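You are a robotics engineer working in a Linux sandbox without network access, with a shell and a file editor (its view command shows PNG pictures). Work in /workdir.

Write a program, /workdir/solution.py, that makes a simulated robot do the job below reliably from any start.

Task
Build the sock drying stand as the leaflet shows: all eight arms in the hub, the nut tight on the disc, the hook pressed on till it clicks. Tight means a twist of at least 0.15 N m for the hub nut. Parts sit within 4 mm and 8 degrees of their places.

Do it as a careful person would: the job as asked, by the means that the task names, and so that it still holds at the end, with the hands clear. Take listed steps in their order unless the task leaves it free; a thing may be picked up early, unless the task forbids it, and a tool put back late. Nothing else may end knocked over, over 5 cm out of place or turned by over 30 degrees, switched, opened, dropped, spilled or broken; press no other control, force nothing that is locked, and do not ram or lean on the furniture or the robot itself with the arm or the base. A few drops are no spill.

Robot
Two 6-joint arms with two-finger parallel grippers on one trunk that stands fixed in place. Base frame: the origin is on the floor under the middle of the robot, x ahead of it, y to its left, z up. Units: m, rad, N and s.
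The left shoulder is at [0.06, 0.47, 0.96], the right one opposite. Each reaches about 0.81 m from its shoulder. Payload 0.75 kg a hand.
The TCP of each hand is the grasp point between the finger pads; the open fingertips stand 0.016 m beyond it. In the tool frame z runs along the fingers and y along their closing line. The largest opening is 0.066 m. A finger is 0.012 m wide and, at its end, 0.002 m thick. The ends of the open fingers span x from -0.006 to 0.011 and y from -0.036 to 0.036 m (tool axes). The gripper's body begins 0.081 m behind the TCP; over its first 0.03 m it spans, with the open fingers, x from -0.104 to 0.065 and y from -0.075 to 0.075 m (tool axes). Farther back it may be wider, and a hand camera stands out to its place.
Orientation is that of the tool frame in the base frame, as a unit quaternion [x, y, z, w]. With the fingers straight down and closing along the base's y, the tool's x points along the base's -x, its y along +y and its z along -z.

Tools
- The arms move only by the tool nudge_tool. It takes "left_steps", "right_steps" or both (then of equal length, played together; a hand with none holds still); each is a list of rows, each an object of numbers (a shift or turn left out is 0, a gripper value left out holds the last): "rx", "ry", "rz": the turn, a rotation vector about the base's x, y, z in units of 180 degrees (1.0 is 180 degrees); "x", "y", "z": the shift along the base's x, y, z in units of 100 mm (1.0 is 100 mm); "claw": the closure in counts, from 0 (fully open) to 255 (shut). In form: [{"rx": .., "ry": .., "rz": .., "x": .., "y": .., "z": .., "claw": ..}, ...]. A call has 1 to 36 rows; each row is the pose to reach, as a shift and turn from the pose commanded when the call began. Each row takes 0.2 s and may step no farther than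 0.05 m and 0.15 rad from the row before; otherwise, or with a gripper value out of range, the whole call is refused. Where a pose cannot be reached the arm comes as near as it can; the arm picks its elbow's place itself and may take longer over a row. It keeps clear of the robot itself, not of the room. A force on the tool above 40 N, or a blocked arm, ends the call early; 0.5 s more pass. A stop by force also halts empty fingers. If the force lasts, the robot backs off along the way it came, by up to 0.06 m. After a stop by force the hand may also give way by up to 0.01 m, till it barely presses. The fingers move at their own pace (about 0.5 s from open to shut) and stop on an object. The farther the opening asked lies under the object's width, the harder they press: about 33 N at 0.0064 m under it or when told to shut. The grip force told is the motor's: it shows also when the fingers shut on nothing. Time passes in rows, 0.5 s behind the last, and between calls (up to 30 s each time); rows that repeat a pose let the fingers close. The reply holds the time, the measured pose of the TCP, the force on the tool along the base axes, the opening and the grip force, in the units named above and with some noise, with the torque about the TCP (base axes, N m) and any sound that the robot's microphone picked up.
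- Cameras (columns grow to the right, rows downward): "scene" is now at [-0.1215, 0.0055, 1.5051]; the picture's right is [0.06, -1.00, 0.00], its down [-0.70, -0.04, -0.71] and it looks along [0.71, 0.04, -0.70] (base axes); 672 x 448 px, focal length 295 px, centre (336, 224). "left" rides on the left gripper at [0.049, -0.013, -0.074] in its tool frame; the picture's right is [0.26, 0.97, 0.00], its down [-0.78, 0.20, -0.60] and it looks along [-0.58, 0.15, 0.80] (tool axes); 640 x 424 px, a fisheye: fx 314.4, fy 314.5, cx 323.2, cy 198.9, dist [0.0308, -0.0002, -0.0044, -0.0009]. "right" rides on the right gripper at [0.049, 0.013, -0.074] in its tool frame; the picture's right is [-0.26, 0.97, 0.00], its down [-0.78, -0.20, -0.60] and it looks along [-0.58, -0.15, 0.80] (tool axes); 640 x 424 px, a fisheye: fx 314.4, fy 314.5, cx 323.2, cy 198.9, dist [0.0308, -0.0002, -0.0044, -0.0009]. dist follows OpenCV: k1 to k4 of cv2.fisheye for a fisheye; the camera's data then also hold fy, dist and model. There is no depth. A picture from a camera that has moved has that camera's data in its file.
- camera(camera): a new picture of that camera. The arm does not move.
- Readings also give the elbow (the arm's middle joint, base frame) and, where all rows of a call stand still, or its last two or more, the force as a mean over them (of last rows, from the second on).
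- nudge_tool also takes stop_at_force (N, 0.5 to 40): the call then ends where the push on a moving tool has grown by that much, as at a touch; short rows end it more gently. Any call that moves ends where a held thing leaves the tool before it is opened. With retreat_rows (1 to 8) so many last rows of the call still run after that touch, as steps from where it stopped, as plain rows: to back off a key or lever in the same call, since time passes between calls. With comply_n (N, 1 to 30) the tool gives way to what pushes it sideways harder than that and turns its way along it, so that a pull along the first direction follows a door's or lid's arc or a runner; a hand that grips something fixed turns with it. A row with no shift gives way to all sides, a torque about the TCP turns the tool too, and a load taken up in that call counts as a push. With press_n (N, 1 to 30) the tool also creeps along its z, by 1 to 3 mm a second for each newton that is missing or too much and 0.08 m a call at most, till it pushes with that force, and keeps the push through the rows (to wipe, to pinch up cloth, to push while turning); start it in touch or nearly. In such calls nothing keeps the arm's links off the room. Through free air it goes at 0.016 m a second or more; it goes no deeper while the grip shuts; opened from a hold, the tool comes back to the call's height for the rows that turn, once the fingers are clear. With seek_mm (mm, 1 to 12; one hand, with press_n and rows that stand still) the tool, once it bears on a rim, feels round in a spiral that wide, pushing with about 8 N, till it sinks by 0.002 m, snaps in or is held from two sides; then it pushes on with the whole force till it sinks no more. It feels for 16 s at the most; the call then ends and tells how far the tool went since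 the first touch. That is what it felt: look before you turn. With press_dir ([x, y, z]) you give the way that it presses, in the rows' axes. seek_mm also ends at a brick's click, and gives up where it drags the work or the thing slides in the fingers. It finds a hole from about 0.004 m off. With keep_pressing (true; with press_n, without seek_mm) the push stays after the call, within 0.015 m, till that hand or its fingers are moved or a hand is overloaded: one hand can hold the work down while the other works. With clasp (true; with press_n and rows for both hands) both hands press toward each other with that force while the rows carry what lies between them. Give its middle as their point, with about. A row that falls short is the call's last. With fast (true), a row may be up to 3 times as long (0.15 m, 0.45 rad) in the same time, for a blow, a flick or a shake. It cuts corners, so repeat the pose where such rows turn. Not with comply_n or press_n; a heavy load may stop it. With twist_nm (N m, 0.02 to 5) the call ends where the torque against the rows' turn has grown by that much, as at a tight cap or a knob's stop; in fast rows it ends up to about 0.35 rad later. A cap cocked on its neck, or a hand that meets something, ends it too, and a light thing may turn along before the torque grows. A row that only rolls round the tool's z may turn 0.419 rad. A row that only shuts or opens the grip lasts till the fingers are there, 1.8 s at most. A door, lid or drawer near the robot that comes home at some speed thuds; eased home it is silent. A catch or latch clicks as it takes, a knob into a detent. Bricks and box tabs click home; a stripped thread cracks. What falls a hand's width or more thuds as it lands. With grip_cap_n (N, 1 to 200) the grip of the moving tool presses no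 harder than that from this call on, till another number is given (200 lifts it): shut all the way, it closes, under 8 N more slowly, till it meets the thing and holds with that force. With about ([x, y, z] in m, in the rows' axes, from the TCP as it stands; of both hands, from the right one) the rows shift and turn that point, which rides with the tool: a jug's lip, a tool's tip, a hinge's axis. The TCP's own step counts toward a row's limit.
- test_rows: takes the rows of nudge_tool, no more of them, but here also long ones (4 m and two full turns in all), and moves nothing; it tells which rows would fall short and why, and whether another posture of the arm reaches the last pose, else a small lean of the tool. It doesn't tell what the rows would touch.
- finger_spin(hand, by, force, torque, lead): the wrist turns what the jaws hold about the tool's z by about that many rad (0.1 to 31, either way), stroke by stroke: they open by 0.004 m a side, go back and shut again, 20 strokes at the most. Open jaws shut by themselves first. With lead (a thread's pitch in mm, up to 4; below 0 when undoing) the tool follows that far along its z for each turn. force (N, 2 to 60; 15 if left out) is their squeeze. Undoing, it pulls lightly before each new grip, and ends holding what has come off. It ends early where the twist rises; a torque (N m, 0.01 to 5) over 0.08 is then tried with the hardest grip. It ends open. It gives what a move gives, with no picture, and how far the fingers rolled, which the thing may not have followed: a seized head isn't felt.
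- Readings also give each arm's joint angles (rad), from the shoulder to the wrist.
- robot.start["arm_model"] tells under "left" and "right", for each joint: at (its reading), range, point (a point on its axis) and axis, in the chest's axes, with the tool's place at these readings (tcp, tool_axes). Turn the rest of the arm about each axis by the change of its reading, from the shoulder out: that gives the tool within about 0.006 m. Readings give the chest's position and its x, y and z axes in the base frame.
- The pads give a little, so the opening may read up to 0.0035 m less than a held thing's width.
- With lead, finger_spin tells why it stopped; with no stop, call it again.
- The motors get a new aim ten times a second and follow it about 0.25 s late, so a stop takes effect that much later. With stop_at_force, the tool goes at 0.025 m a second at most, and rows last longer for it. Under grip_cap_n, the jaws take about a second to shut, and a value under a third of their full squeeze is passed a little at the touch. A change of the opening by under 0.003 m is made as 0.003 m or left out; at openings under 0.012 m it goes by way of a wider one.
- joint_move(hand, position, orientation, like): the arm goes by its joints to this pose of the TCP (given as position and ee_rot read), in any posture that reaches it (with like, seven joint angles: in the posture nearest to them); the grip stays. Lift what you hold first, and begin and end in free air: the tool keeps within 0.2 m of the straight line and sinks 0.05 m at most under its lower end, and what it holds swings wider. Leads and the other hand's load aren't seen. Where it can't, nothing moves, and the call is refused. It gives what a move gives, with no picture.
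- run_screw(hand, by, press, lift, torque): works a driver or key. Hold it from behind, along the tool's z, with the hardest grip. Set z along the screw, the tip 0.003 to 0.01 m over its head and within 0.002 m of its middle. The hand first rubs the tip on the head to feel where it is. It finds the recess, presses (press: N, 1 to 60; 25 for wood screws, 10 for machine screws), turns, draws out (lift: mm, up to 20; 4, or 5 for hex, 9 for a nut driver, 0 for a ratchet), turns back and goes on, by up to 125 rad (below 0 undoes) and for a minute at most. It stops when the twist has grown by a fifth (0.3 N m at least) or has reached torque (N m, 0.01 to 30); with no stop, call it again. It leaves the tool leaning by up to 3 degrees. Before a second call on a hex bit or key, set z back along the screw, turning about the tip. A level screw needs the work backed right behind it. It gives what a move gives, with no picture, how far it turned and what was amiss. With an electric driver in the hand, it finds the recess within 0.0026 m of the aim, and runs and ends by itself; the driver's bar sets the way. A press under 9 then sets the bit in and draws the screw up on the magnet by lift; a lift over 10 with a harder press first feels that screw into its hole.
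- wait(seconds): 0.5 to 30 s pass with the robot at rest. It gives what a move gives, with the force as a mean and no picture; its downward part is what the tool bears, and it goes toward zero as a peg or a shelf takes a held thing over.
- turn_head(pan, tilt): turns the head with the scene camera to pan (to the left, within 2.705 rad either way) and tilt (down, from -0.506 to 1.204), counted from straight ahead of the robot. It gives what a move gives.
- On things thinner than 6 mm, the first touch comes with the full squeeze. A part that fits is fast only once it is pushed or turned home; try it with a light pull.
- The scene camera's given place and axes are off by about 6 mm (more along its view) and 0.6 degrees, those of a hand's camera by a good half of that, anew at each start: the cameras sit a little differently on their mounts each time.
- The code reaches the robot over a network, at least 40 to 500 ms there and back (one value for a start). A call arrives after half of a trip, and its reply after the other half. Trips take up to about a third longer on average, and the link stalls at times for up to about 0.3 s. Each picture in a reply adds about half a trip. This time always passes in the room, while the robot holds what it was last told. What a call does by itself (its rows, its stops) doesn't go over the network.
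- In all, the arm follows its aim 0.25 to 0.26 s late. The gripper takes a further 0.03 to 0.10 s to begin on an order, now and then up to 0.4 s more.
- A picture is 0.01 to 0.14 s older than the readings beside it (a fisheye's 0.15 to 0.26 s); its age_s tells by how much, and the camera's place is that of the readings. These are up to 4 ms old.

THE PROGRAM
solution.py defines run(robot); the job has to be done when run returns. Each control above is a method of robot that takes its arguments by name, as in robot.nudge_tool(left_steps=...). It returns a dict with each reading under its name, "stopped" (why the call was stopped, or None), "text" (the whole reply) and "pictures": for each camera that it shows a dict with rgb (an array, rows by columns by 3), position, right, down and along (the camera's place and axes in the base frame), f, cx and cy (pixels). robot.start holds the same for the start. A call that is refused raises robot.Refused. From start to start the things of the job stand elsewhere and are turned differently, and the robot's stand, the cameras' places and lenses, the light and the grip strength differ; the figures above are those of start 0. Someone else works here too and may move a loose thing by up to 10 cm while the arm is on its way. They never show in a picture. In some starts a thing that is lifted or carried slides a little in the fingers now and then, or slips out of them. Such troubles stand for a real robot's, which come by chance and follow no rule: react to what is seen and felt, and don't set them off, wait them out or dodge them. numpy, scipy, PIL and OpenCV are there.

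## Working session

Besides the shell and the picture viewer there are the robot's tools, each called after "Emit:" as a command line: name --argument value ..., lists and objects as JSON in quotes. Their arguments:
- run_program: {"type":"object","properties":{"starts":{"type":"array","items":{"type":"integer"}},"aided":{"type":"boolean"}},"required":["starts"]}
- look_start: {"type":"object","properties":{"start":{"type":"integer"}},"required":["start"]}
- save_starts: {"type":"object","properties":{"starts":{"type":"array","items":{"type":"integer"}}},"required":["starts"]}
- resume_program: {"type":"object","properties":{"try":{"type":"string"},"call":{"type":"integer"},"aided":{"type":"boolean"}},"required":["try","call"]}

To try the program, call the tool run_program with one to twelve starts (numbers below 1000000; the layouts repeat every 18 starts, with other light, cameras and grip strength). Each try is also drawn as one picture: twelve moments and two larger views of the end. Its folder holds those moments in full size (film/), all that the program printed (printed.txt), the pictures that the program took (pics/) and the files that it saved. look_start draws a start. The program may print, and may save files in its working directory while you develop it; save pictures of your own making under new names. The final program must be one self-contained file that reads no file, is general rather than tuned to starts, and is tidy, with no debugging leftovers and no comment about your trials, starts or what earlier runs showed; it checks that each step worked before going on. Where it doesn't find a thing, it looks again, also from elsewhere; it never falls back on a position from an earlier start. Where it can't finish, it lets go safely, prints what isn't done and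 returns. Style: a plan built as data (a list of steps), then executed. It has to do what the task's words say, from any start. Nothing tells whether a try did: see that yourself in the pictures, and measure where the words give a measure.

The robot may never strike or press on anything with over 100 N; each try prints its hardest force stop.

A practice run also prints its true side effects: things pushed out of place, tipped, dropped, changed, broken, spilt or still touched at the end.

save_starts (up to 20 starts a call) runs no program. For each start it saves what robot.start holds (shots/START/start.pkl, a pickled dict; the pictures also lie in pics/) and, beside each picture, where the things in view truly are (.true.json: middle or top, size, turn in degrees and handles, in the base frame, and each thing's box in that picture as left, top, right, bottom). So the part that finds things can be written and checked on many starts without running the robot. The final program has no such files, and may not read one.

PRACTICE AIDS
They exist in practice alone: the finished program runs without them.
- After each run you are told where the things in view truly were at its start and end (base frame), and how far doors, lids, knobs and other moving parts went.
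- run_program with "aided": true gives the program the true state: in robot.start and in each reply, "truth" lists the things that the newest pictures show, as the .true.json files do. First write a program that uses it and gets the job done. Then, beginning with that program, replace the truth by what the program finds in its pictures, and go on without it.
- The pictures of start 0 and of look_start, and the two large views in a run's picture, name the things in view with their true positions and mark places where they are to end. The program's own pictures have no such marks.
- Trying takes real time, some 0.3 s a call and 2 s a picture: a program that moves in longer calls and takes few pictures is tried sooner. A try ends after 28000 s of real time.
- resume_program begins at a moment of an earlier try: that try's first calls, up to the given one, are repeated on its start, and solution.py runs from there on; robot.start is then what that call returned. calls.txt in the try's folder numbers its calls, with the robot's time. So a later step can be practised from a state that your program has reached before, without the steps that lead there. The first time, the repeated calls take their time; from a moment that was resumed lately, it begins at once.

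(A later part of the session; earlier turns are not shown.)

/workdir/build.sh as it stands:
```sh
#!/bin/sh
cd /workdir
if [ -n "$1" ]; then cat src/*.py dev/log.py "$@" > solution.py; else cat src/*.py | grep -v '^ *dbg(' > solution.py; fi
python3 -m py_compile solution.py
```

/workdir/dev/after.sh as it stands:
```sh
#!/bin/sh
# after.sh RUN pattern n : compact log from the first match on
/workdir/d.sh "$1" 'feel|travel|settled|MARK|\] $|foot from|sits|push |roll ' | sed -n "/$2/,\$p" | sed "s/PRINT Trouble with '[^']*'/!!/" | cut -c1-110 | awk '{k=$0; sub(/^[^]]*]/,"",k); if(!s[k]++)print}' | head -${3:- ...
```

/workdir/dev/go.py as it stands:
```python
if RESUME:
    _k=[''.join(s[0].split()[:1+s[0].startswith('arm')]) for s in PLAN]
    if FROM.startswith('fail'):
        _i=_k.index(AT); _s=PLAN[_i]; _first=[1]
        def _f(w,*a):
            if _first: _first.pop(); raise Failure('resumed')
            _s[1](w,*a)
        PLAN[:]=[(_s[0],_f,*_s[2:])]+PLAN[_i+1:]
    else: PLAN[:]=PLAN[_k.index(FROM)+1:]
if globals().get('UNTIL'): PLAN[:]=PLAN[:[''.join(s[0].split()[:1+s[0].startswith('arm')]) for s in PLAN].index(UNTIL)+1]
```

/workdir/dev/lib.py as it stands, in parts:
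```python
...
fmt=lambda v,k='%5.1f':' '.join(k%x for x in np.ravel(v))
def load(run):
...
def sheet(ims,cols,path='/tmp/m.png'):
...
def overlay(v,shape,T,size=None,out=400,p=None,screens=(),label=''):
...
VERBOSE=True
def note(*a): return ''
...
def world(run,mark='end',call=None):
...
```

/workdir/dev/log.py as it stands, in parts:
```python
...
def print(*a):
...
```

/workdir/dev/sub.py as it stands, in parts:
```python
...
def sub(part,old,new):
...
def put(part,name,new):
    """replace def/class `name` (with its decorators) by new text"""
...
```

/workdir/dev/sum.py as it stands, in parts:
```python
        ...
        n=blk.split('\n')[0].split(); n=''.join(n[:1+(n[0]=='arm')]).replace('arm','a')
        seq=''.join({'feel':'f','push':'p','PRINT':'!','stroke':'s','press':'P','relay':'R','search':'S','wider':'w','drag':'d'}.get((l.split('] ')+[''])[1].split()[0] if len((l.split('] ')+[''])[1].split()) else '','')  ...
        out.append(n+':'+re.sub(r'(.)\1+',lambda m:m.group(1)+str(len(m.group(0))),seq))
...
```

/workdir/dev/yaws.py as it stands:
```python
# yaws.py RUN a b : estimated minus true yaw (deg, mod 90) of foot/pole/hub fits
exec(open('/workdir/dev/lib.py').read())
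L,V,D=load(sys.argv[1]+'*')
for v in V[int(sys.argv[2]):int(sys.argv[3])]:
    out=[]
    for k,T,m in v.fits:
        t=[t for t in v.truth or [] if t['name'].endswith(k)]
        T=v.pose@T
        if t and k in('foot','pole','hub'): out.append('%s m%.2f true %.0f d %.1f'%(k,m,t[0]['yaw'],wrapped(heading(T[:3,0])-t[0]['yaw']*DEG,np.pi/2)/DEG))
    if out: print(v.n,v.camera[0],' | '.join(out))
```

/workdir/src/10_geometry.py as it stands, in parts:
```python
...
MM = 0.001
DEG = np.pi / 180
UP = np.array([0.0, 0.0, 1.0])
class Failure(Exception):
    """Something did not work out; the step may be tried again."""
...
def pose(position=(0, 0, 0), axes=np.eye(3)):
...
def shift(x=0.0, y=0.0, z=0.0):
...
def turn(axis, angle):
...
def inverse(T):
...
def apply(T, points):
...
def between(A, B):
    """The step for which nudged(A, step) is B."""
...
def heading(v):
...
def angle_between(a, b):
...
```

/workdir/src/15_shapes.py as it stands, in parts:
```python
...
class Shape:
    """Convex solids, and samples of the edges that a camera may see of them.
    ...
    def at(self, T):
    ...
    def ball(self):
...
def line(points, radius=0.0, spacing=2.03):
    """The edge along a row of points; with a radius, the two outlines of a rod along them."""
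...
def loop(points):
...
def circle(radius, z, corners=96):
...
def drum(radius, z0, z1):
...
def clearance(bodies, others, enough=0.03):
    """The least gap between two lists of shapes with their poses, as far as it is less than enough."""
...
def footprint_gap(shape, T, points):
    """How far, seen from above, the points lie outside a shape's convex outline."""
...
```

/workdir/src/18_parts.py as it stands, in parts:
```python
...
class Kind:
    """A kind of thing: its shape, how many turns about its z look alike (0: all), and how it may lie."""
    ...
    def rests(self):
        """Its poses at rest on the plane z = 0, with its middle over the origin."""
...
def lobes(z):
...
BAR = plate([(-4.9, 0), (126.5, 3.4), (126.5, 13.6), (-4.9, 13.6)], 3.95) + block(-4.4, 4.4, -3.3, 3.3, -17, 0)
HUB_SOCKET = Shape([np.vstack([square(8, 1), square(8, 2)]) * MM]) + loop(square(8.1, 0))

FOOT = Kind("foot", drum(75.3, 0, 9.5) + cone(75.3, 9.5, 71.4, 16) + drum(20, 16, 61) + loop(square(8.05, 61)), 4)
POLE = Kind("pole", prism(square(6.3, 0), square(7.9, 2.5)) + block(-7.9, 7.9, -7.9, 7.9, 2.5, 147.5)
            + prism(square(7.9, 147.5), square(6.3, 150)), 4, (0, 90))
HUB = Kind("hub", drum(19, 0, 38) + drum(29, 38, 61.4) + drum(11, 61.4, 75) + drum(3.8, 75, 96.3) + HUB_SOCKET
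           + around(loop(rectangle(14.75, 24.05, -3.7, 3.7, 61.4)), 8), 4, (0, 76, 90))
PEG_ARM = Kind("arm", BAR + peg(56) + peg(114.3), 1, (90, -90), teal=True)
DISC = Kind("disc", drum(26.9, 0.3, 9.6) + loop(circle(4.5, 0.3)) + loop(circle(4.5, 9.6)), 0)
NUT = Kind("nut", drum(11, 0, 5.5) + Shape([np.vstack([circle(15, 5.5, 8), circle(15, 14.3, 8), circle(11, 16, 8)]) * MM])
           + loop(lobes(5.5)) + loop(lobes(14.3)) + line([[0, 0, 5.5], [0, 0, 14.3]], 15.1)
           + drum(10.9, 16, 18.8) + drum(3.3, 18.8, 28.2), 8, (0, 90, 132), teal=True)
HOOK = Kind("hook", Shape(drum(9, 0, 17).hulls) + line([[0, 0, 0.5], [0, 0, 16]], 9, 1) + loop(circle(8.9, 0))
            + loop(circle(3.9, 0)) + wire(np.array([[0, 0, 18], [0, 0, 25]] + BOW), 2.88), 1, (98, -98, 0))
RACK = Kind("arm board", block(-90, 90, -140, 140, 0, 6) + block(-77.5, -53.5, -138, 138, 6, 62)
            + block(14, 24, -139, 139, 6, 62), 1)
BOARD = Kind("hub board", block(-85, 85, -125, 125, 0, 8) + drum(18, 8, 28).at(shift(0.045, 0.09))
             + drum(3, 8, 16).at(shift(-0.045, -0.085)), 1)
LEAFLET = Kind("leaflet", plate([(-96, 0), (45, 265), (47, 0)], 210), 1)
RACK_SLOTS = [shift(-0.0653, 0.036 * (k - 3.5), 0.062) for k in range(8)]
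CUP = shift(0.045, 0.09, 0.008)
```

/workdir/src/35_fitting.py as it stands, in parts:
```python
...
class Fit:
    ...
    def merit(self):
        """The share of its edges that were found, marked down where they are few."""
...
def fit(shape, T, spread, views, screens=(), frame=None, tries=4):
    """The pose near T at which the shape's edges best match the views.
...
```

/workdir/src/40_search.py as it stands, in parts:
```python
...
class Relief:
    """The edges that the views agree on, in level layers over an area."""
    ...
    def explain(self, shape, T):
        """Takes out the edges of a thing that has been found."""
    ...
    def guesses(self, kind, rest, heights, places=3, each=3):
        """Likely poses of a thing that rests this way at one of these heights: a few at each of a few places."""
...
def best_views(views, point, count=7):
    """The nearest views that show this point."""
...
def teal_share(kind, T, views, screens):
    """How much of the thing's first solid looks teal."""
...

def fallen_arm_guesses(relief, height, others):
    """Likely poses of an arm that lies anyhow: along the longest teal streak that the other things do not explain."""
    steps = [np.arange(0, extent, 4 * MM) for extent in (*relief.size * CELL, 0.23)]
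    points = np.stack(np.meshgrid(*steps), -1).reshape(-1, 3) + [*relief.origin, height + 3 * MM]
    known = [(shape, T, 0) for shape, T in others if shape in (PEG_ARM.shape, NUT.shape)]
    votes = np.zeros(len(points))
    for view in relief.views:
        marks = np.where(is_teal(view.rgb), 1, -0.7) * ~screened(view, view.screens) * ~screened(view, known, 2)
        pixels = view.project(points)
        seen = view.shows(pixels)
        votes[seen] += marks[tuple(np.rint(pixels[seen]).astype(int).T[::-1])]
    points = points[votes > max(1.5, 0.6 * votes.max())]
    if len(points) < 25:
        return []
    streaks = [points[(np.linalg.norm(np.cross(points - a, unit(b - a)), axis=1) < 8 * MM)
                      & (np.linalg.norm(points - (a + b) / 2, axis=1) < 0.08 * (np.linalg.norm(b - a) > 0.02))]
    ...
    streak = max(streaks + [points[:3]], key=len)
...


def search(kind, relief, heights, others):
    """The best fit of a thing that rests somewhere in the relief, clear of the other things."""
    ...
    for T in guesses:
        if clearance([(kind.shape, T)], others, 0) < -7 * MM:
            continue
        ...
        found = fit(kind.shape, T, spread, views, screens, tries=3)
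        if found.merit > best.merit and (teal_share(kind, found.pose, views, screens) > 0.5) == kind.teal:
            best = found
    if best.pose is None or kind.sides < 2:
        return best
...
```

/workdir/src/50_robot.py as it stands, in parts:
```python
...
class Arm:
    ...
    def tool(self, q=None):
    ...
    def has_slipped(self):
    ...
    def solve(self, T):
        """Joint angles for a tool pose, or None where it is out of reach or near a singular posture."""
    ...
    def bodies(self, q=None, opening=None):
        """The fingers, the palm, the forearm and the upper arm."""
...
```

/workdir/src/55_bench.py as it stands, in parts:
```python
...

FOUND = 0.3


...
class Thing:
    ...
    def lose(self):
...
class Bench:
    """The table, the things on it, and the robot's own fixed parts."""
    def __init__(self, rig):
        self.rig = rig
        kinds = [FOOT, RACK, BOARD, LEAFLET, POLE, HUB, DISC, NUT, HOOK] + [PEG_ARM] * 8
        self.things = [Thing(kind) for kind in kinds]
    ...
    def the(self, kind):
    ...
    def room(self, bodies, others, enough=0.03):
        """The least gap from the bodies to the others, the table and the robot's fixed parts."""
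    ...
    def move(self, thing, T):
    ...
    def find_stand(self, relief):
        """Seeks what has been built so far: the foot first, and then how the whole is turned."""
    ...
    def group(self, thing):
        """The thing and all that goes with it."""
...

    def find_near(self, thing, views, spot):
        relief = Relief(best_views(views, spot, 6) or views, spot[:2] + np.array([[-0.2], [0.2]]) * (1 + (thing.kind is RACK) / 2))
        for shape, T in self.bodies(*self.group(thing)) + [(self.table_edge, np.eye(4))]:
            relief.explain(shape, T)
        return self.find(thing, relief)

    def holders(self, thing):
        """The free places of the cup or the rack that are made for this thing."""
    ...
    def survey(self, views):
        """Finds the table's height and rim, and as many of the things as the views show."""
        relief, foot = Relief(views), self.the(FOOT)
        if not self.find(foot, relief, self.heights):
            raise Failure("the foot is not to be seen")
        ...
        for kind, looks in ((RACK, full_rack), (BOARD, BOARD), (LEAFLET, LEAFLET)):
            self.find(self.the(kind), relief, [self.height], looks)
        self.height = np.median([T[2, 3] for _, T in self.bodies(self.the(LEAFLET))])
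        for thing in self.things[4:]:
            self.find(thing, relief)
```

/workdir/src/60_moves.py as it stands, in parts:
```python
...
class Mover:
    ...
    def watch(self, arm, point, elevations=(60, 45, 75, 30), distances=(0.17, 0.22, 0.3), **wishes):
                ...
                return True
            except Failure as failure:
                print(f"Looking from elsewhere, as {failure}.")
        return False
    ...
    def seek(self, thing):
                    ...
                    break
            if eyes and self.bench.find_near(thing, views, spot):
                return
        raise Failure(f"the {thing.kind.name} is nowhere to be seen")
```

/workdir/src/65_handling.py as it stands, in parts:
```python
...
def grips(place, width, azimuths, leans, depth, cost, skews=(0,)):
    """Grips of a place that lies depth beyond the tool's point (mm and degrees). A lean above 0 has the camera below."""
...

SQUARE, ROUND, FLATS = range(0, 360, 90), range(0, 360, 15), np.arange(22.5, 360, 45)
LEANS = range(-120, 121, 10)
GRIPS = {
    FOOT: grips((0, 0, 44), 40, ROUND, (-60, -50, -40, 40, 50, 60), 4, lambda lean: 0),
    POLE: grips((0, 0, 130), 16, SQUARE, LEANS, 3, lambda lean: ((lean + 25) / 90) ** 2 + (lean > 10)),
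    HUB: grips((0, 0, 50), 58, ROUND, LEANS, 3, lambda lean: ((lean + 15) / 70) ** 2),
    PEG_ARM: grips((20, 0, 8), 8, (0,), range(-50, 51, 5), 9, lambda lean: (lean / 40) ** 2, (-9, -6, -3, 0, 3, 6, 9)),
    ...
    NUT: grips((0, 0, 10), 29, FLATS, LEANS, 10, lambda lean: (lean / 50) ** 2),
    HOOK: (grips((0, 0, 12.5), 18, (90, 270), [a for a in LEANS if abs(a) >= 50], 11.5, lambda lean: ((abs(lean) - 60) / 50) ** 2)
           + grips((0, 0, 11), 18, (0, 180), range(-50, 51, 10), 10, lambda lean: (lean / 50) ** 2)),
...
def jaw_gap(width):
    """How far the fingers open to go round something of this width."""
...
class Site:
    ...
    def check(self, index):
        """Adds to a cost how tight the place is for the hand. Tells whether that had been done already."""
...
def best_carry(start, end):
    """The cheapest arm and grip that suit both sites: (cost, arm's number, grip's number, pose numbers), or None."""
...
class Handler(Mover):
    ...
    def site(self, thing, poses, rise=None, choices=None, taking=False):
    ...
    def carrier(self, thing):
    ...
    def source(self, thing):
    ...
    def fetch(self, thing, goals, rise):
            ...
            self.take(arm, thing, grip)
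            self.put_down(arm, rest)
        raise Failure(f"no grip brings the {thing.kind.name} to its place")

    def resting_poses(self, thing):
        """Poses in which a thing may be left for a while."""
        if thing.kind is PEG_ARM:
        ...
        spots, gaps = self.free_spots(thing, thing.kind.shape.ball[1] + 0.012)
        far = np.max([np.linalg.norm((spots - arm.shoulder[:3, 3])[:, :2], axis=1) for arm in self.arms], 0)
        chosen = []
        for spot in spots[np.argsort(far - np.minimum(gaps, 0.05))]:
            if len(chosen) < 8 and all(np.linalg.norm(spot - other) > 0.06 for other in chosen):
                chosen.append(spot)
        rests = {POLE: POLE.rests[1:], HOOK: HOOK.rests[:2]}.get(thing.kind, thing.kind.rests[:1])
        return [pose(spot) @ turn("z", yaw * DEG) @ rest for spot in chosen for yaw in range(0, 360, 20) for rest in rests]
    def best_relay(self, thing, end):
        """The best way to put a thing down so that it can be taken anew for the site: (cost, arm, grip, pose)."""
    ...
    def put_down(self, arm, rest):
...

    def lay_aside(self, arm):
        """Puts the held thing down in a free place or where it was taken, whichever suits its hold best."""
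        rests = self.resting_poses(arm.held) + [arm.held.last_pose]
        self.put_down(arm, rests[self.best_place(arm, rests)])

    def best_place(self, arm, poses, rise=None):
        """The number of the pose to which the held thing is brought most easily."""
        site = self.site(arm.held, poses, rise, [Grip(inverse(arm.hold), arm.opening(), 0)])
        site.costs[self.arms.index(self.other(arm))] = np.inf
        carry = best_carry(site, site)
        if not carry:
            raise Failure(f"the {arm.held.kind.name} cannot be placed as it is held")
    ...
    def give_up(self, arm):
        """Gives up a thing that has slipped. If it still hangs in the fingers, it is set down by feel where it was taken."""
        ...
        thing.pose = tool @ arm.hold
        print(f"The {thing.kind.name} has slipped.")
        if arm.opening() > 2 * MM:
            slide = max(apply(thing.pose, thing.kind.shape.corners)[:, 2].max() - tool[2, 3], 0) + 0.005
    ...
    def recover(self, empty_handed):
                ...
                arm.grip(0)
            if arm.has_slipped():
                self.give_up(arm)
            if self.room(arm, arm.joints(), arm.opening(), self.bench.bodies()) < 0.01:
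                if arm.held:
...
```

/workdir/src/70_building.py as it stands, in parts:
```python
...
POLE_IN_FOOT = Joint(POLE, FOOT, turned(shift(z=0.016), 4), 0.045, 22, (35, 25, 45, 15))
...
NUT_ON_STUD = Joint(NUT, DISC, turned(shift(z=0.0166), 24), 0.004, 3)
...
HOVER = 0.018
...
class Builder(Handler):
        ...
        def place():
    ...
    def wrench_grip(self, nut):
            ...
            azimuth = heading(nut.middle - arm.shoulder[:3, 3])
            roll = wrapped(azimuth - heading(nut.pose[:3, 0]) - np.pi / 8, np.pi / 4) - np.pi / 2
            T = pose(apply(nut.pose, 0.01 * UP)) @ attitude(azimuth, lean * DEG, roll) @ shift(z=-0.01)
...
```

View /tmp/m.png

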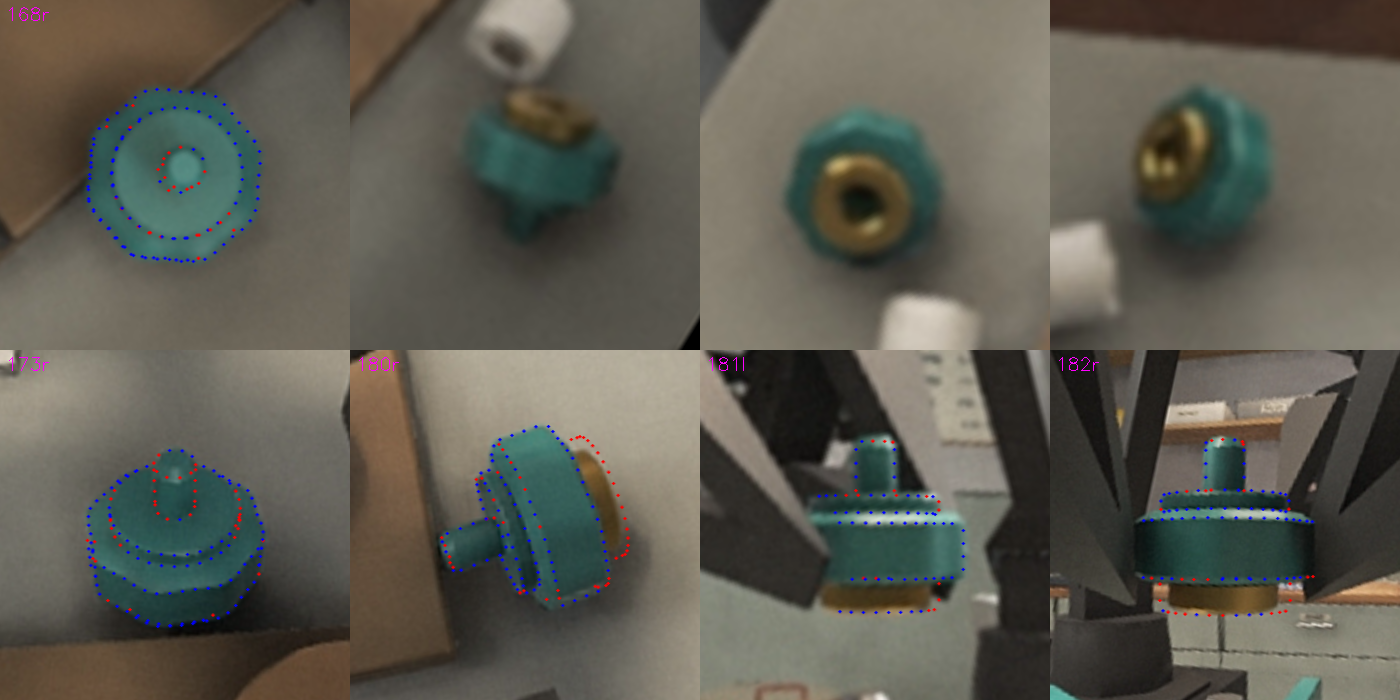

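```bash
cd /workdir && cat > /tmp/e.py <<'E'
exec(open('/workdir/dev/sub.py').read())
sub('18','''NUT = Kind("nut", drum(11, 0, 5.5) + Shape([np.vstack([circle(15, 5.5, 8), circle(15, 14.3, 8), circle(11, 16, 8)]) * MM])
           + loop(lobes(5.5)) + loop(lobes(14.3)) + line([[0, 0, 5.5], [0, 0, 14.3]], 15.1)
           + drum(10.9, 16, 18.8) + drum(3.3, 18.8, 28.2), 8, (0, 90, 132), teal=True)
''','''NUT = Kind("nut", Shape([np.vstack([circle(15, 5.5, 8), circle(15, 14.3, 8), circle(11, 16, 8)]) * MM])
           + loop(lobes(5.5)) + loop(lobes(14.3)) + line([[0, 0, 5.5], [0, 0, 14.3]], 15.1) + drum(9.4, 0.3, 5.5)
           + loop(circle(4.2, 0.3)) + drum(10.9, 16, 18.8) + drum(3.3, 18.8, 28.2), 8, (0, 90, 135), teal=True)
''')
sub('18','''CUP = shift(0.045, 0.09, 0.008)
''','''CUP = shift(0.045, 0.09, 0.008)
WEDGED_IN_CUP = [CUP @ shift(z=0.013) @ turn("z", k * np.pi / 2) @ turn("x", 13 * DEG) for k in range(4)]
''')
sub('55','FOUND = 0.3\n','FOUND, SURE = 0.3, 0.45\n')
put('55','refit','''
    def match(self, thing, at, views, spread, frame=None, wider=None):
        """The best fit of a thing near a pose, within the wider spread if that fits clearly better."""
        screens = self.screens(thing)
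        found = fit(thing.kind.shape, at, spread, views, screens, frame)
        if wider is not None:
            farther = fit(thing.kind.shape, at, wider, views, screens, frame, tries=6)
            dbg('   wider', 'm %.2f s %.0f' % (farther.merit, farther.support), fmt(1e3 * between(at, farther.pose))) if farther.merit > max(0.25, 1.04 * found.merit) else 0
            found = farther if farther.merit > 1.15 * found.merit else found
        dbg('   refit', thing.kind.name, 'm %.2f s %.0f' % (found.merit, found.support), fmt(1e3 * between(at, found.pose)), note(views, thing.kind, found))
        return found if (teal_share(thing.kind, found.pose, views, screens) > 0.4) == thing.kind.teal else Fit(at)

    def refit(self, thing, views, spread, frame=None, wider=None):
        """Corrects a thing's pose from new views. Returns the fit, or None if the views do not show the thing there."""
        found = self.match(thing, thing.pose, views, spread, frame, wider)
        if found.merit < FOUND:
            return None
        self.move(thing, found.pose)
        return found
''')
put('55','find','''
    def find(self, thing, relief, least=SURE, heights=None, kind=None):
        """Seeks a thing in its holder, where it was, and wherever it may rest. Tells whether a fit has the least merit."""
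        if thing.fitted:
            return self.find_stand(relief)
        kind, options = kind or thing.kind, []
        places, wider, colour_bonus = self.holders(thing), None, 0.1 * kind.teal
        if thing.last_pose is not None:
            places += [(None, T) for T in self.wedged(thing) + [thing.last_pose]]
            wider = [3 * MM, 3 * MM, 5 * MM, 0.1, 0.1, 0.05]
        for holder, T in places:
            views = best_views(relief.views, apply(T, kind.shape.ball[0]))
            options.append((self.match(thing, T, views, [1.5 * MM] * 3 + [0.02] * 3, T, wider), holder))
            if options[-1][0].merit > SURE + 0.05:
                break
        else:
            heights = [self.height, self.height + 8 * MM] if heights is None else heights
            options.append((search(kind, relief, heights, self.bodies(*self.group(thing))), None))
            dbg('   search', kind.name, 'm %.2f s %.0f' % (options[-1][0].merit, options[-1][0].support), options[-1][0].pose is not None and fmt(options[-1][0].pose[:3, 3] * 1e3))
        found, holder = max(options, key=lambda option: option[0].merit + 0.1 * bool(option[1]))
        if found.merit + max(colour_bonus, 0.1 * bool(holder)) < least:
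            return False
        self.move(thing, found.pose)
        thing.holder = holder
        if kind is POLE and thing.last_pose is not None and (thing.middle - thing.last_pose[:3, 3]) @ thing.pose[:3, 2] < 0:
            thing.pose = thing.pose @ shift(z=0.15) @ turn("x", np.pi)
        relief.explain(thing.kind.shape, thing.pose)
        return True
''')
sub('55','''    def find_near(self, thing, views, spot):
''','''    def find_near(self, thing, views, spot, least):
''')
sub('55','''        return self.find(thing, relief)

''','''        return self.find(thing, relief, least)

    def wedged(self, thing):
        """The poses in which the pole may stick in the mouth of its cup."""
        board = self.the(BOARD).pose
        return [board @ T for T in WEDGED_IN_CUP] if thing.kind is POLE and board is not None else []

''')
sub('55','''self.find(foot, relief, self.heights)''','''self.find(foot, relief, FOUND + 0.06, self.heights)''')
sub('55','''relief, [self.height], looks)''','''relief, FOUND + 0.06, [self.height], looks)''')
sub('55','''[FOOT, RACK, BOARD, LEAFLET, POLE, HUB, DISC, NUT, HOOK] + [PEG_ARM] * 8''','''[FOOT, RACK, BOARD, LEAFLET, POLE, HUB, DISC, NUT, HOOK] + [PEG_ARM] * 8''')
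sub('55','''        for thing in self.things[4:]:
            self.find(thing, relief)
''','''        for thing in self.things[9:] + self.things[4:9]:
            self.find(thing, relief)
''')
sub('60','''            if eyes and self.bench.find_near(thing, views, spot):
                return
        raise Failure(f"the {thing.kind.name} is nowhere to be seen")
''','''            if eyes and self.bench.find_near(thing, views, spot, SURE):
                return
        if not any(self.bench.find_near(thing, views, spot, FOUND + 0.05) for spot in spots):
            raise Failure(f"the {thing.kind.name} is nowhere to be seen")
''')
sub('65','''            self.put_down(arm, rest)
        raise Failure''','''            self.put_down(arm, rest)
        thing.lose()
        raise Failure''')
sub('65','''    POLE: grips((0, 0, 130), 16, SQUARE, LEANS, 3, lambda lean: ((lean + 25) / 90) ** 2 + (lean > 10)),
''','''    POLE: (grips((0, 0, 130), 16, SQUARE, LEANS, 3, lambda lean: ((lean + 25) / 90) ** 2 + (lean > 10))
           + grips((0, 0, 125), 16, SQUARE, SIDELONG, 10, lambda lean: 0.5 + ((lean + 25) / 90) ** 2)
           + grips((0, 0, 95), 16, SQUARE, SIDELONG, 10, lambda lean: 0.7 + ((lean + 25) / 90) ** 2)),
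''')
sub('65','''LEANS = range(-120, 121, 10)
''','''LEANS = range(-120, 121, 10)
SIDELONG = [lean for lean in LEANS if abs(lean) >= 50]
''')
sub('65','[a for a in LEANS if abs(a) >= 50]','SIDELONG')
E
python3 /tmp/e.py; cat > dev/surveys.py <<'E'
# surveys.py RUN... : offline survey on logged views, against the truth
exec(open('/workdir/dev/lib.py').read())
import re
NAMES={'foot':'sock stand foot','arm board':'arm board','hub board':'hub board','pole':'square pole','hub':'sock stand hub','disc':'locking disc','nut':'hub nut','hook':'sock stand hook','arm':'peg arm'}
for run in sys.argv[1:]:
    L,V,D=load(run); w=world(run,'find'); w.bench=b=Bench(w.rig); M={}
    def dbg(*a): M.setdefault(a[1],[]).append(a[2][3:6])
    t=time.time(); b.survey(V[:31]); out=[]
    for th in b.things:
        if th.kind is LEAFLET: continue
        ts=[t for v in V[:31] for t in v.truth or [] if t['name']==NAMES[th.kind.name]]
        e=None if th.pose is None else min(np.linalg.norm((th.middle-t['centre'])[:2]) for t in ts)*1e3 if ts else 0
        bad='' if e is not None and e<14 else '!MISS' if e is None else '!WRONG'
        if e is not None and ts and th.kind is not PEG_ARM and abs(angle_between(th.pose[:3,2],UP)/DEG-ts[0]['tilt'])>10: bad+='!TILT'
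        if bad or th.kind in (POLE,HUB,DISC,NUT,HOOK): out.append(th.kind.name+','.join(M[th.kind.name][:2])+bad)
    print(run,*out,'arms',min(M['arm']),len(M['arm']),'%.0fs'%(time.time()-t),flush=True)
E
export OMP_NUM_THREADS=1 OPENBLAS_NUM_THREADS=1; (python3 dev/surveys.py 027_start0 029_start1 029_start2 027_start3 030_start4 029_start5 029_start7 > /tmp/s1 2>&1 &  python3 dev/surveys.py 029_start8 030_start9 030_start10 030_start11 030_start12 030_start14 > /tmp/s2 2>&1; wait); cat /tmp/s1 /tmp/s2
```

```text
027_start0 pole.39,.50!WRONG hub.49 disc.50 nut.41 hook.57 arms .57 8 54s
029_start1 pole.49,.32 hub.53 disc.65 nut.51 hook.73 arms .59 8 52s
029_start2 pole.47,.24 hub.62 disc.69 nut.55 hook.59 arms .59 8 49s
027_start3 pole.53 hub.63 disc.76 nut.55 hook.55 arms .53 8 45s
030_start4 pole.50,.33 hub.59 disc.74 nut.52 hook.80 arms .58 8 50s
029_start5 pole.50 hub.51 disc.74 nut.52 hook.67 arms .51 8 45s
029_start7 pole.51 hub.55 disc.75 nut.59 hook.77 arms .57 8 45s
029_start8 pole.58 hub.64 disc.77 nut.54 hook.79 arms .65 8 46s
030_start9 pole.55 hub.68 disc.74 nut.43 hook.81 arms .60 8 49s
030_start10 pole.48,.29 hub.20!MISS disc.75 nut.45 hook.66 arms .51 8 45s
030_start11 pole.44,.29 hub.61 disc.78 nut.47 hook.64 arms .59 8 56s
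030_start12 pole.41,.28 hub.53 disc.72 nut.40 hook.54 arms .53 8 50s
030_start14 pole.49,.30 hub.64 disc.81 nut.49 hook.75 arms .61 8 51s
```

```bash
cd /workdir && cat > /tmp/a.py <<'E'
exec(open('/workdir/dev/lib.py').read())
run='030_start10'; L,V,D=load(run); w=world(run,'find'); b=w.bench
R=Relief(V[:31]); 
for th in b.things:
    if th.kind not in (HUB,DISC,NUT,HOOK): R.explain(th.kind.shape,th.pose)
R.explain(b.table_edge,np.eye(4))
print(b.height); oth=[(t.kind.shape,t.pose) for t in b.things if t.kind not in (HUB,DISC,NUT,HOOK)]
for T in R.guesses(HUB,HUB.rests[0],[b.height,b.height+0.008]): print(fmt(T[:3,3]*1e3), clearance([(HUB.shape,T)],oth,0))
T=pose([0.354,-0.221,b.height+0.008]); vs=best_views(V[:31],T[:3,3]+0.05*UP); f=fit(HUB.shape,T,[0.004]*3+[0.05,0.05,0.3],vs); print(f.merit,f.pose[:3,3], inverse(b.the(BOARD).pose)@f.pose[:,3])
ims=[overlay(v,HUB.shape,f.pose,0.16,300) for v in vs[:2]]
run='027_start0'; L,V,D=load(run); w=world(run,'find'); w.bench=b=Bench(w.rig); VERBOSE=False; b.survey(V[:31]); p=b.the(POLE)
ims+=[overlay(v,POLE.shape,p.pose,0.3,300) for v in best_views(V[:31],p.middle)[:2]]
sheet(ims,4)
E
python3 /tmp/a.py
```

```text
0.7482720282236033
354.0 -222.0 756.3 -0.008007625521177706
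354.0 -222.0 756.3 -0.008007625521177706
354.0 -222.0 756.3 -0.008007625521177706
897.0 405.0 748.3 0
894.0 405.0 748.3 0
900.0 408.0 748.3 0
162.0  54.0 756.3 0
180.0  63.0 756.3 0
0.6145348849683885 [ 0.3552 -0.223   0.7572] [-0.0373 -0.0817  0.0089  1.    ]
```

View /tmp/m.png

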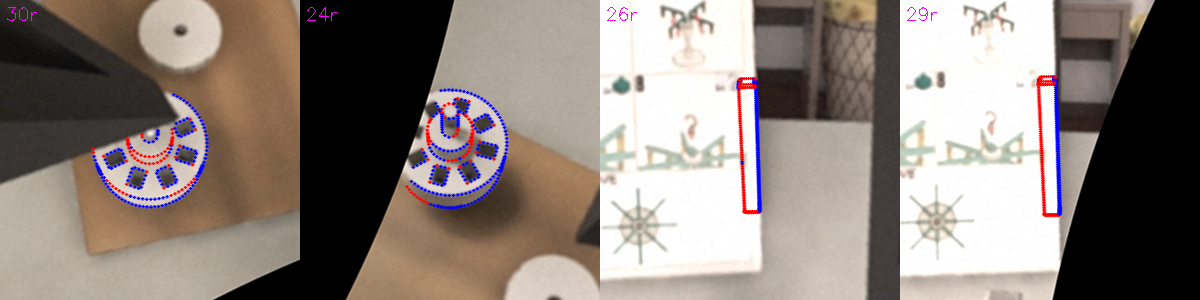

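```bash
cd /workdir && cat > /tmp/e.py <<'E'
exec(open('/workdir/dev/sub.py').read())
sub('40','others, 0) < -7 * MM:','others, 0) < -9.5 * MM:')
sub('40','''        if found.merit > best.merit and (teal_share(kind, found.pose, views, screens) > 0.5) == kind.teal:
''','''        if (found.merit > best.merit and (teal_share(kind, found.pose, views, screens) > 0.5) == kind.teal
                and evenness(kind.shape, found.pose, views, screens) > 0.4):
''')
sub('40','''def fallen_arm_guesses(''','''def evenness(shape, T, views, screens):
    """From 0, where only one side of the shape lies on edges, as it would on any straight line, to 1."""
    weaker, both = 0.0, 1e-9
    for probe in (Probe(shape, T, view, screens, 4) for view in views):
        if probe.count > 5:
            offsets, found = probe.pixels - probe.pixels.mean(0), probe.weight * probe.match(np.zeros(6), 0.8)[0]
            side = offsets @ np.linalg.svd(offsets, full_matrices=False)[2][1] > 0
            weaker, both = weaker + min(found[side].sum(), found[~side].sum()), both + found.sum()
    return 2 * weaker / both


def fallen_arm_guesses(''')
put('55','find','''
    def find(self, thing, relief, least=SURE, heights=None, kind=None):
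        """Seeks a thing in its holder, where it was, and wherever it may rest. Tells whether a fit has the least merit.

        A fit in a holder, or on something teal, counts for more."""
        def worth(option):
            return option[0].merit + 0.1 * bool(option[1]) + 0.08 * kind.teal

        if thing.fitted:
            return self.find_stand(relief)
        kind, places, wider, options = kind or thing.kind, self.holders(thing), None, []
        if thing.last_pose is not None:
            places += [(None, T) for T in self.wedged(thing) + [thing.last_pose]]
            places.sort(key=lambda place: (not place[0], np.linalg.norm((place[1] - thing.last_pose)[:3, 3])))
            wider = [3 * MM, 3 * MM, 5 * MM, 0.1, 0.1, 0.05]
        for holder, T in places:
            views = best_views(relief.views, apply(T, kind.shape.ball[0]))
            options.append((self.match(thing, T, views, [1.5 * MM] * 3 + [0.02] * 3, T, wider), holder))
            if worth(options[-1]) > (SURE + 0.2 if wider else FOUND + 0.1):
                break
        else:
            heights = [self.height, self.height + 8 * MM] if heights is None else heights
            options.append((search(kind, relief, heights, self.bodies(*self.group(thing))), None))
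            dbg('   search', kind.name, 'm %.2f s %.0f' % (options[-1][0].merit, options[-1][0].support), options[-1][0].pose is not None and fmt(options[-1][0].pose[:3, 3] * 1e3))
        found, holder = best = max(options, key=worth)
        if worth(best) < least:
            return False
        self.move(thing, found.pose)
        thing.holder = holder
        if kind is POLE and wider and (thing.middle - thing.last_pose[:3, 3] + 0.06 * UP) @ thing.pose[:3, 2] < 0:
            thing.pose = thing.pose @ END_FOR_END
        relief.explain(thing.kind.shape, thing.pose)
        return True
''')
sub('18','''CUP = shift(0.045''','''END_FOR_END = shift(z=0.15) @ turn("x", np.pi)
CUP = shift(0.045''')
sub('65','''{POLE: POLE.rests[1:], HOOK: HOOK.rests[:2]}.get(thing.kind, thing.kind.rests[:1])''','''{POLE: POLE.rests[1:], HOOK: HOOK.rests[:2], NUT: NUT.rests[::2]}.get(thing.kind, thing.kind.rests[:1])''')
E
python3 /tmp/e.py; cat > /tmp/a.py <<'E'
exec(open('/workdir/dev/lib.py').read())
def plan(w,th,j):
    base=w.bench.the(j.base); start,end=w.source(th),w.site(th,[base.pose@s for s in j.seats],j.depth+HOVER); t=time.time()
    d=best_carry(start,end); r=w.best_relay(th,end); print('  direct',d,'relay',r and (r[0],r[3][2,2]),'%.1fs'%(time.time()-t))
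VERBOSE=False
for run,mark,j,a,b in (('030_start4','fail93',POLE_IN_FOOT,34,37),('030_start14','fail107',POLE_IN_FOOT,36,39),('030_start12','fail745',NUT_ON_STUD,169,172),('030_start9','fail690',NUT_ON_STUD,174,177)):
    L,V,D=load(run); w=world(run,mark); th=w.bench.the(j.part); arm=w.carrier(th); th.pose=arm.tool()@arm.hold; arm.held=None; th.lose(); t=time.time()
    M=[]
    def dbg(*a): M.append(a[0].strip()[0]+str(a[2])[3:6]) if 'wider' not in a[0] else 0
    ok=w.bench.find_near(th,V[a:b],apply(th.last_pose,th.kind.shape.ball[0]),SURE); print(run,ok,*M,ok and fmt(th.middle*1e3),ok and fmt(th.pose[:3,2],'%.2f'),'%.1fs'%(time.time()-t))
    if ok: plan(w,th,j)
E
python3 /tmp/a.py;  python3 dev/surveys.py 027_start0 & python3 dev/surveys.py 030_start10; wait
```

```text
030_start4 True r.06 r.13 r.09 r.12 r.15 r.13 s.54 506.5 -394.2 751.1 -0.12 -0.99 -0.05 2.7s
  direct (np.float64(0.905621450632297), np.int64(1), np.int64(122), [np.int64(0), np.int64(1)]) relay (np.float64(2.574833215106264), np.float64(6.123233995736766e-17)) 1.3s
030_start14 True r.12 r.09 r.11 r.46 r.12 r.09 s.30 542.2 -397.3 843.5 -0.03 -0.28 0.96 3.3s
  direct (np.float64(1.5834917196796938), np.int64(1), np.int64(40), [np.int64(0), np.int64(3)]) relay (np.float64(4.136184262637519), np.float64(6.123233995736766e-17)) 2.6s
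030_start12 True r.05 s.39 259.9 -376.1 751.0 -0.32 0.65 -0.69 1.4s
  direct None relay None 3.1s
030_start9 False r.05 s.00 False False 0.6s
030_start10 pole.48 hub.61 disc.75 nut.46 hook.66 arms .51 8 73s
027_start0 pole.39 hub.49 disc.60 nut.41 hook.57 arms .57 8 79s
```

```bash
cd /workdir && cat > /tmp/e.py <<'E'
exec(open('/workdir/dev/sub.py').read())
sub('18','''NUT = Kind("nut", Shape([np.vstack([circle(15, 5.5, 8), circle(15, 14.3, 8), circle(11, 16, 8)]) * MM])
           + loop(lobes(5.5)) + loop(lobes(14.3)) + line([[0, 0, 5.5], [0, 0, 14.3]], 15.1) + drum(9.4, 0.3, 5.5)
           + loop(circle(4.2, 0.3)) + drum(10.9, 16, 18.8) + drum(3.3, 18.8, 28.2), 8, (0, 90, 135), teal=True)
''','''NUT = Kind("nut", KNOB.at(turn("z", np.pi / 8)) + drum(9.4, 0.3, 5.5) + loop(circle(4.2, 0.3))
           + drum(10.9, 16, 18.8) + drum(3.3, 18.8, 28.2), 8, (0, 90, 135), teal=True)
''')
sub('18','''HUB_SOCKET =''','''KNOB = (Shape([np.vstack([circle(15, 5.5, 8), circle(15, 14.3, 8), circle(11, 16, 8)]) * MM])
        + loop(lobes(5.5)) + loop(lobes(14.3)) + line([[0, 0, 5.5], [0, 0, 14.3]], 15.1))
HUB_SOCKET =''')
sub('65','np.arange(22.5, 360, 45)','range(0, 360, 45)')
sub('65','NUT: NUT.rests[::2]','NUT: NUT.rests[:2]')
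sub('70',' - heading(nut.pose[:3, 0]) - np.pi / 8, np.pi / 4)',' - heading(nut.pose[:3, 0]), np.pi / 4)')
put('65','lay_aside','''
    def lay_aside(self, arm):
        """Puts the held thing down in a free place or where it was taken, whichever suits its hold best."""
        rests = self.resting_poses(arm.held) + [arm.held.last_pose]
        try:
            rest = rests[self.best_place(arm, rests)]
        except Failure:
            self.give_up(arm)
        else:
            self.put_down(arm, rest)
''')
sub('65','''        print(f"The {thing.kind.name} has slipped.")
''','')
sub('65','''            if arm.has_slipped():
''','''            if arm.has_slipped():
                print(f"The {arm.held.kind.name} has slipped.")
''')
sub('90','''        except Failure as failure:
''','''        except Exception as failure:
            dbg('CRASH', traceback.format_exc()) if not isinstance(failure, Failure) else 0
''')
E
python3 /tmp/e.py; python3 /tmp/a.py | tail -4; sed -i "s/'drag':'d'/'drag':'d','CRASH':'XXX'/" dev/sum.py; ./build.sh dev/go.py
```

```text
  direct (np.float64(1.5834917196796938), np.int64(1), np.int64(40), [np.int64(0), np.int64(3)]) relay (np.float64(4.136184262637519), np.float64(6.123233995736766e-17)) 2.5s
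030_start12 True r.02 s.40 260.0 -376.2 751.1 -0.30 0.62 -0.72 1.5s
  direct None relay None 7.3s
030_start9 False r.06 s.00 False False 0.5s
```

```bash
cd /workdir && cat > /tmp/b.py <<'E'
exec(open('/workdir/dev/lib.py').read())
VERBOSE=False
run,mark,j,a,b=('030_start12','fail745',NUT_ON_STUD,169,172)
L,V,D=load(run); w=world(run,mark); th=w.bench.the(j.part); arm=w.carrier(th); th.pose=arm.tool()@arm.hold; arm.held=None; th.lose()
w.bench.find_near(th,V[a:b],apply(th.last_pose,th.kind.shape.ball[0]),SURE)
s=w.source(th); print(w.bench.height,apply(th.pose,0.01*UP), w.bench.the(HOOK).pose[:3,3])
for k,g in enumerate(s.choices):
    c=s.costs[1,k,0]
    if np.isfinite(c):
        B=arm.bodies(arm.solve(th.pose@g.pose),jaw_gap(g.width)); s.check((1,k,0))
        print(k//25,LEANS[k%25],'%.1f %.1f'%(c,s.costs[1,k,0]),'y.z %.2f'%(th.pose@g.pose)[2,1],'tab %.1f things %.1f'%(1e3*w.bench.room(B[:2],[]),1e3*clearance(B[:2],w.bench.bodies(th))))
E
python3 /tmp/b.py
```

```text
0.7386930318095536 [ 0.2613 -0.3788  0.7542] [ 0.2847 -0.3936  0.7493]
1 -120 1.0 inf y.z 0.37 tab -5.0 things 17.7
1 -110 0.7 inf y.z 0.37 tab -12.4 things 17.7
1 -100 0.3 inf y.z 0.37 tab -17.8 things 17.7
2 -120 0.1 1.4 y.z -0.15 tab 3.9 things 13.0
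2 -110 0.0 inf y.z -0.15 tab 3.0 things 11.2
2 -100 0.1 inf y.z -0.15 tab 2.5 things 11.2
2 -90 0.1 inf y.z -0.15 tab 2.2 things 10.6
3 -120 0.0 inf y.z -0.58 tab -6.9 things -0.7
3 -110 0.1 inf y.z -0.58 tab -7.3 things -2.9
5 110 0.7 inf y.z -0.37 tab -9.7 things 17.7
5 120 1.0 inf y.z -0.37 tab -1.8 things 17.7
6 100 0.0 inf y.z 0.15 tab 4.6 things 9.3
6 110 0.0 inf y.z 0.15 tab 4.6 things 9.7
6 120 0.1 1.4 y.z 0.15 tab 4.9 things 10.4
7 120 0.0 inf y.z 0.58 tab -5.4 things -2.9
```

```bash
cd /workdir && sed -i '/^for k,g/,$d' /tmp/b.py && cat >> /tmp/b.py <<'E'
rests=w.resting_poses(th); print(len(rests)); l=w.site(th,rests); base=w.bench.the(j.base); e=w.site(th,[base.pose@x for x in j.seats],j.depth+HOVER)
def best(site,sel,n=40):
    for _ in range(n):
        C=np.where(sel,site.costs,np.inf); i=np.unravel_index(C.argmin(),C.shape)
        if not np.isfinite(C[i]): return None
        if site.check(i): return round(C[i],1)
    a=w.arms[i[0]]; B=a.bodies(a.solve(site.tools[0,i[1],i[2]]),jaw_gap(0.029)); return 'fing %.1f palm %.1f'%(1e3*w.bench.room(B[:2],w.bench.bodies(th)),1e3*w.bench.room(B[2:4],w.bench.bodies(th)))
G=np.arange(200)[None,:,None]; P=np.arange(len(rests))[None,None,:]
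for lean in (-120,120,-90,-70,-60,60,-50,50,-40):
    sel=G%25==LEANS.index(lean); print(lean,'upright',best(l,sel&(P%2==0)),'| on flat',best(l,sel&(P%2==1)&(G//25%4==1)),best(l,sel&(P%2==1)&(G//25%4==2)),'| end',best(e,sel))
E
python3 /tmp/b.py; grep -n "PALM\|FINGER" src/15* | head
```

```text
0.7386930318095536 [ 0.2613 -0.3788  0.7542] [ 0.2847 -0.3936  0.7493]
288
-120 upright None | on flat None fing 2.4 palm -14.2 | end fing -5.3 palm -28.6
120 upright None | on flat None fing 5.6 palm -20.2 | end fing -11.0 palm -15.8
-90 upright None | on flat fing -8.0 palm -21.7 fing 8.6 palm -6.9 | end fing 9.4 palm -7.7
-70 upright None | on flat fing -9.5 palm -37.3 fing 4.3 palm -23.5 | end fing 9.6 palm -28.6
-60 upright None | on flat None fing 3.3 palm -14.8 | end fing 8.5 palm -2.4
60 upright None | on flat None fing 7.4 palm -33.6 | end fing 6.5 palm 5.6
-50 upright None | on flat None fing 5.2 palm -9.7 | end fing 8.2 palm 2.6
50 upright fing -2.8 palm -29.5 | on flat None fing 7.4 palm -26.2 | end fing 6.4 palm 18.2
-40 upright fing 2.5 palm 3.7 | on flat None fing 5.0 palm -27.1 | end fing 7.5 palm 22.7
140:FINGER = (prism(rectangle(-4, 7.5, 0, 2, 16), rectangle(-11, 20, 0, 18, -42))
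143:OTHER_FINGER = FINGER.at(np.diag([1.0, -1, 1, 1]))
144:PALM = (block(-32, 32, -75, 75, -125, -81) + block(-104, -32, -32, 32, -150, -81)
151:    return [(FINGER, tool @ shift(y=opening / 2)), (OTHER_FINGER, tool @ shift(y=-opening / 2)), (PALM, tool)]
```

```bash
cd /workdir && cat > /tmp/e.py <<'E'
exec(open('/workdir/dev/sub.py').read())
sub('65','''        far = np.max([np.linalg.norm((spots - arm.shoulder[:3, 3])[:, :2], axis=1) for arm in self.arms], 0)
        chosen = []
        for spot in spots[np.argsort(far - np.minimum(gaps, 0.05))]:
            if len(chosen) < 8 and all(np.linalg.norm(spot - other) > 0.06 for other in chosen):
                chosen.append(spot)
''','''        awkward, chosen = -np.minimum(gaps, 0.05), []
        for shape, T in self.bench.bodies(thing):
            if apply(T, shape.corners)[:, 2].max() > self.bench.height + 0.08:
                awkward = np.maximum(awkward, 0.2 - 2 * footprint_gap(shape, T, spots))
        reaches = [np.abs(np.linalg.norm((spots - arm.shoulder[:3, 3])[:, :2], axis=1) - 0.4) for arm in self.arms]
        for count, reach in zip((4, 6, 8), (np.maximum(*reaches), *reaches)):
            for spot in spots[np.argsort(reach + awkward)]:
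                if len(chosen) < count and all(np.linalg.norm(spot - other) > 0.06 for other in chosen):
                    chosen.append(spot)
''')
sub('65','''"""Poses in which a thing may be left for a while."""''','''"""Poses in which a thing may be left for a while: away from tall things, handy for both arms or for one."""''')
E
python3 /tmp/e.py; python3 /tmp/a.py | grep direct; ./build.sh dev/go.py
```

```text
  direct (np.float64(0.905621450632297), np.int64(1), np.int64(122), [np.int64(0), np.int64(1)]) relay (np.float64(2.515166833697317), np.float64(6.123233995736766e-17)) 2.0s
  direct (np.float64(1.5834917196796938), np.int64(1), np.int64(40), [np.int64(0), np.int64(3)]) relay (np.float64(4.136184262637519), np.float64(6.123233995736766e-17)) 2.4s
  direct None relay (np.float64(8.651785239253813), np.float64(6.123233995736766e-17)) 1.0s
```

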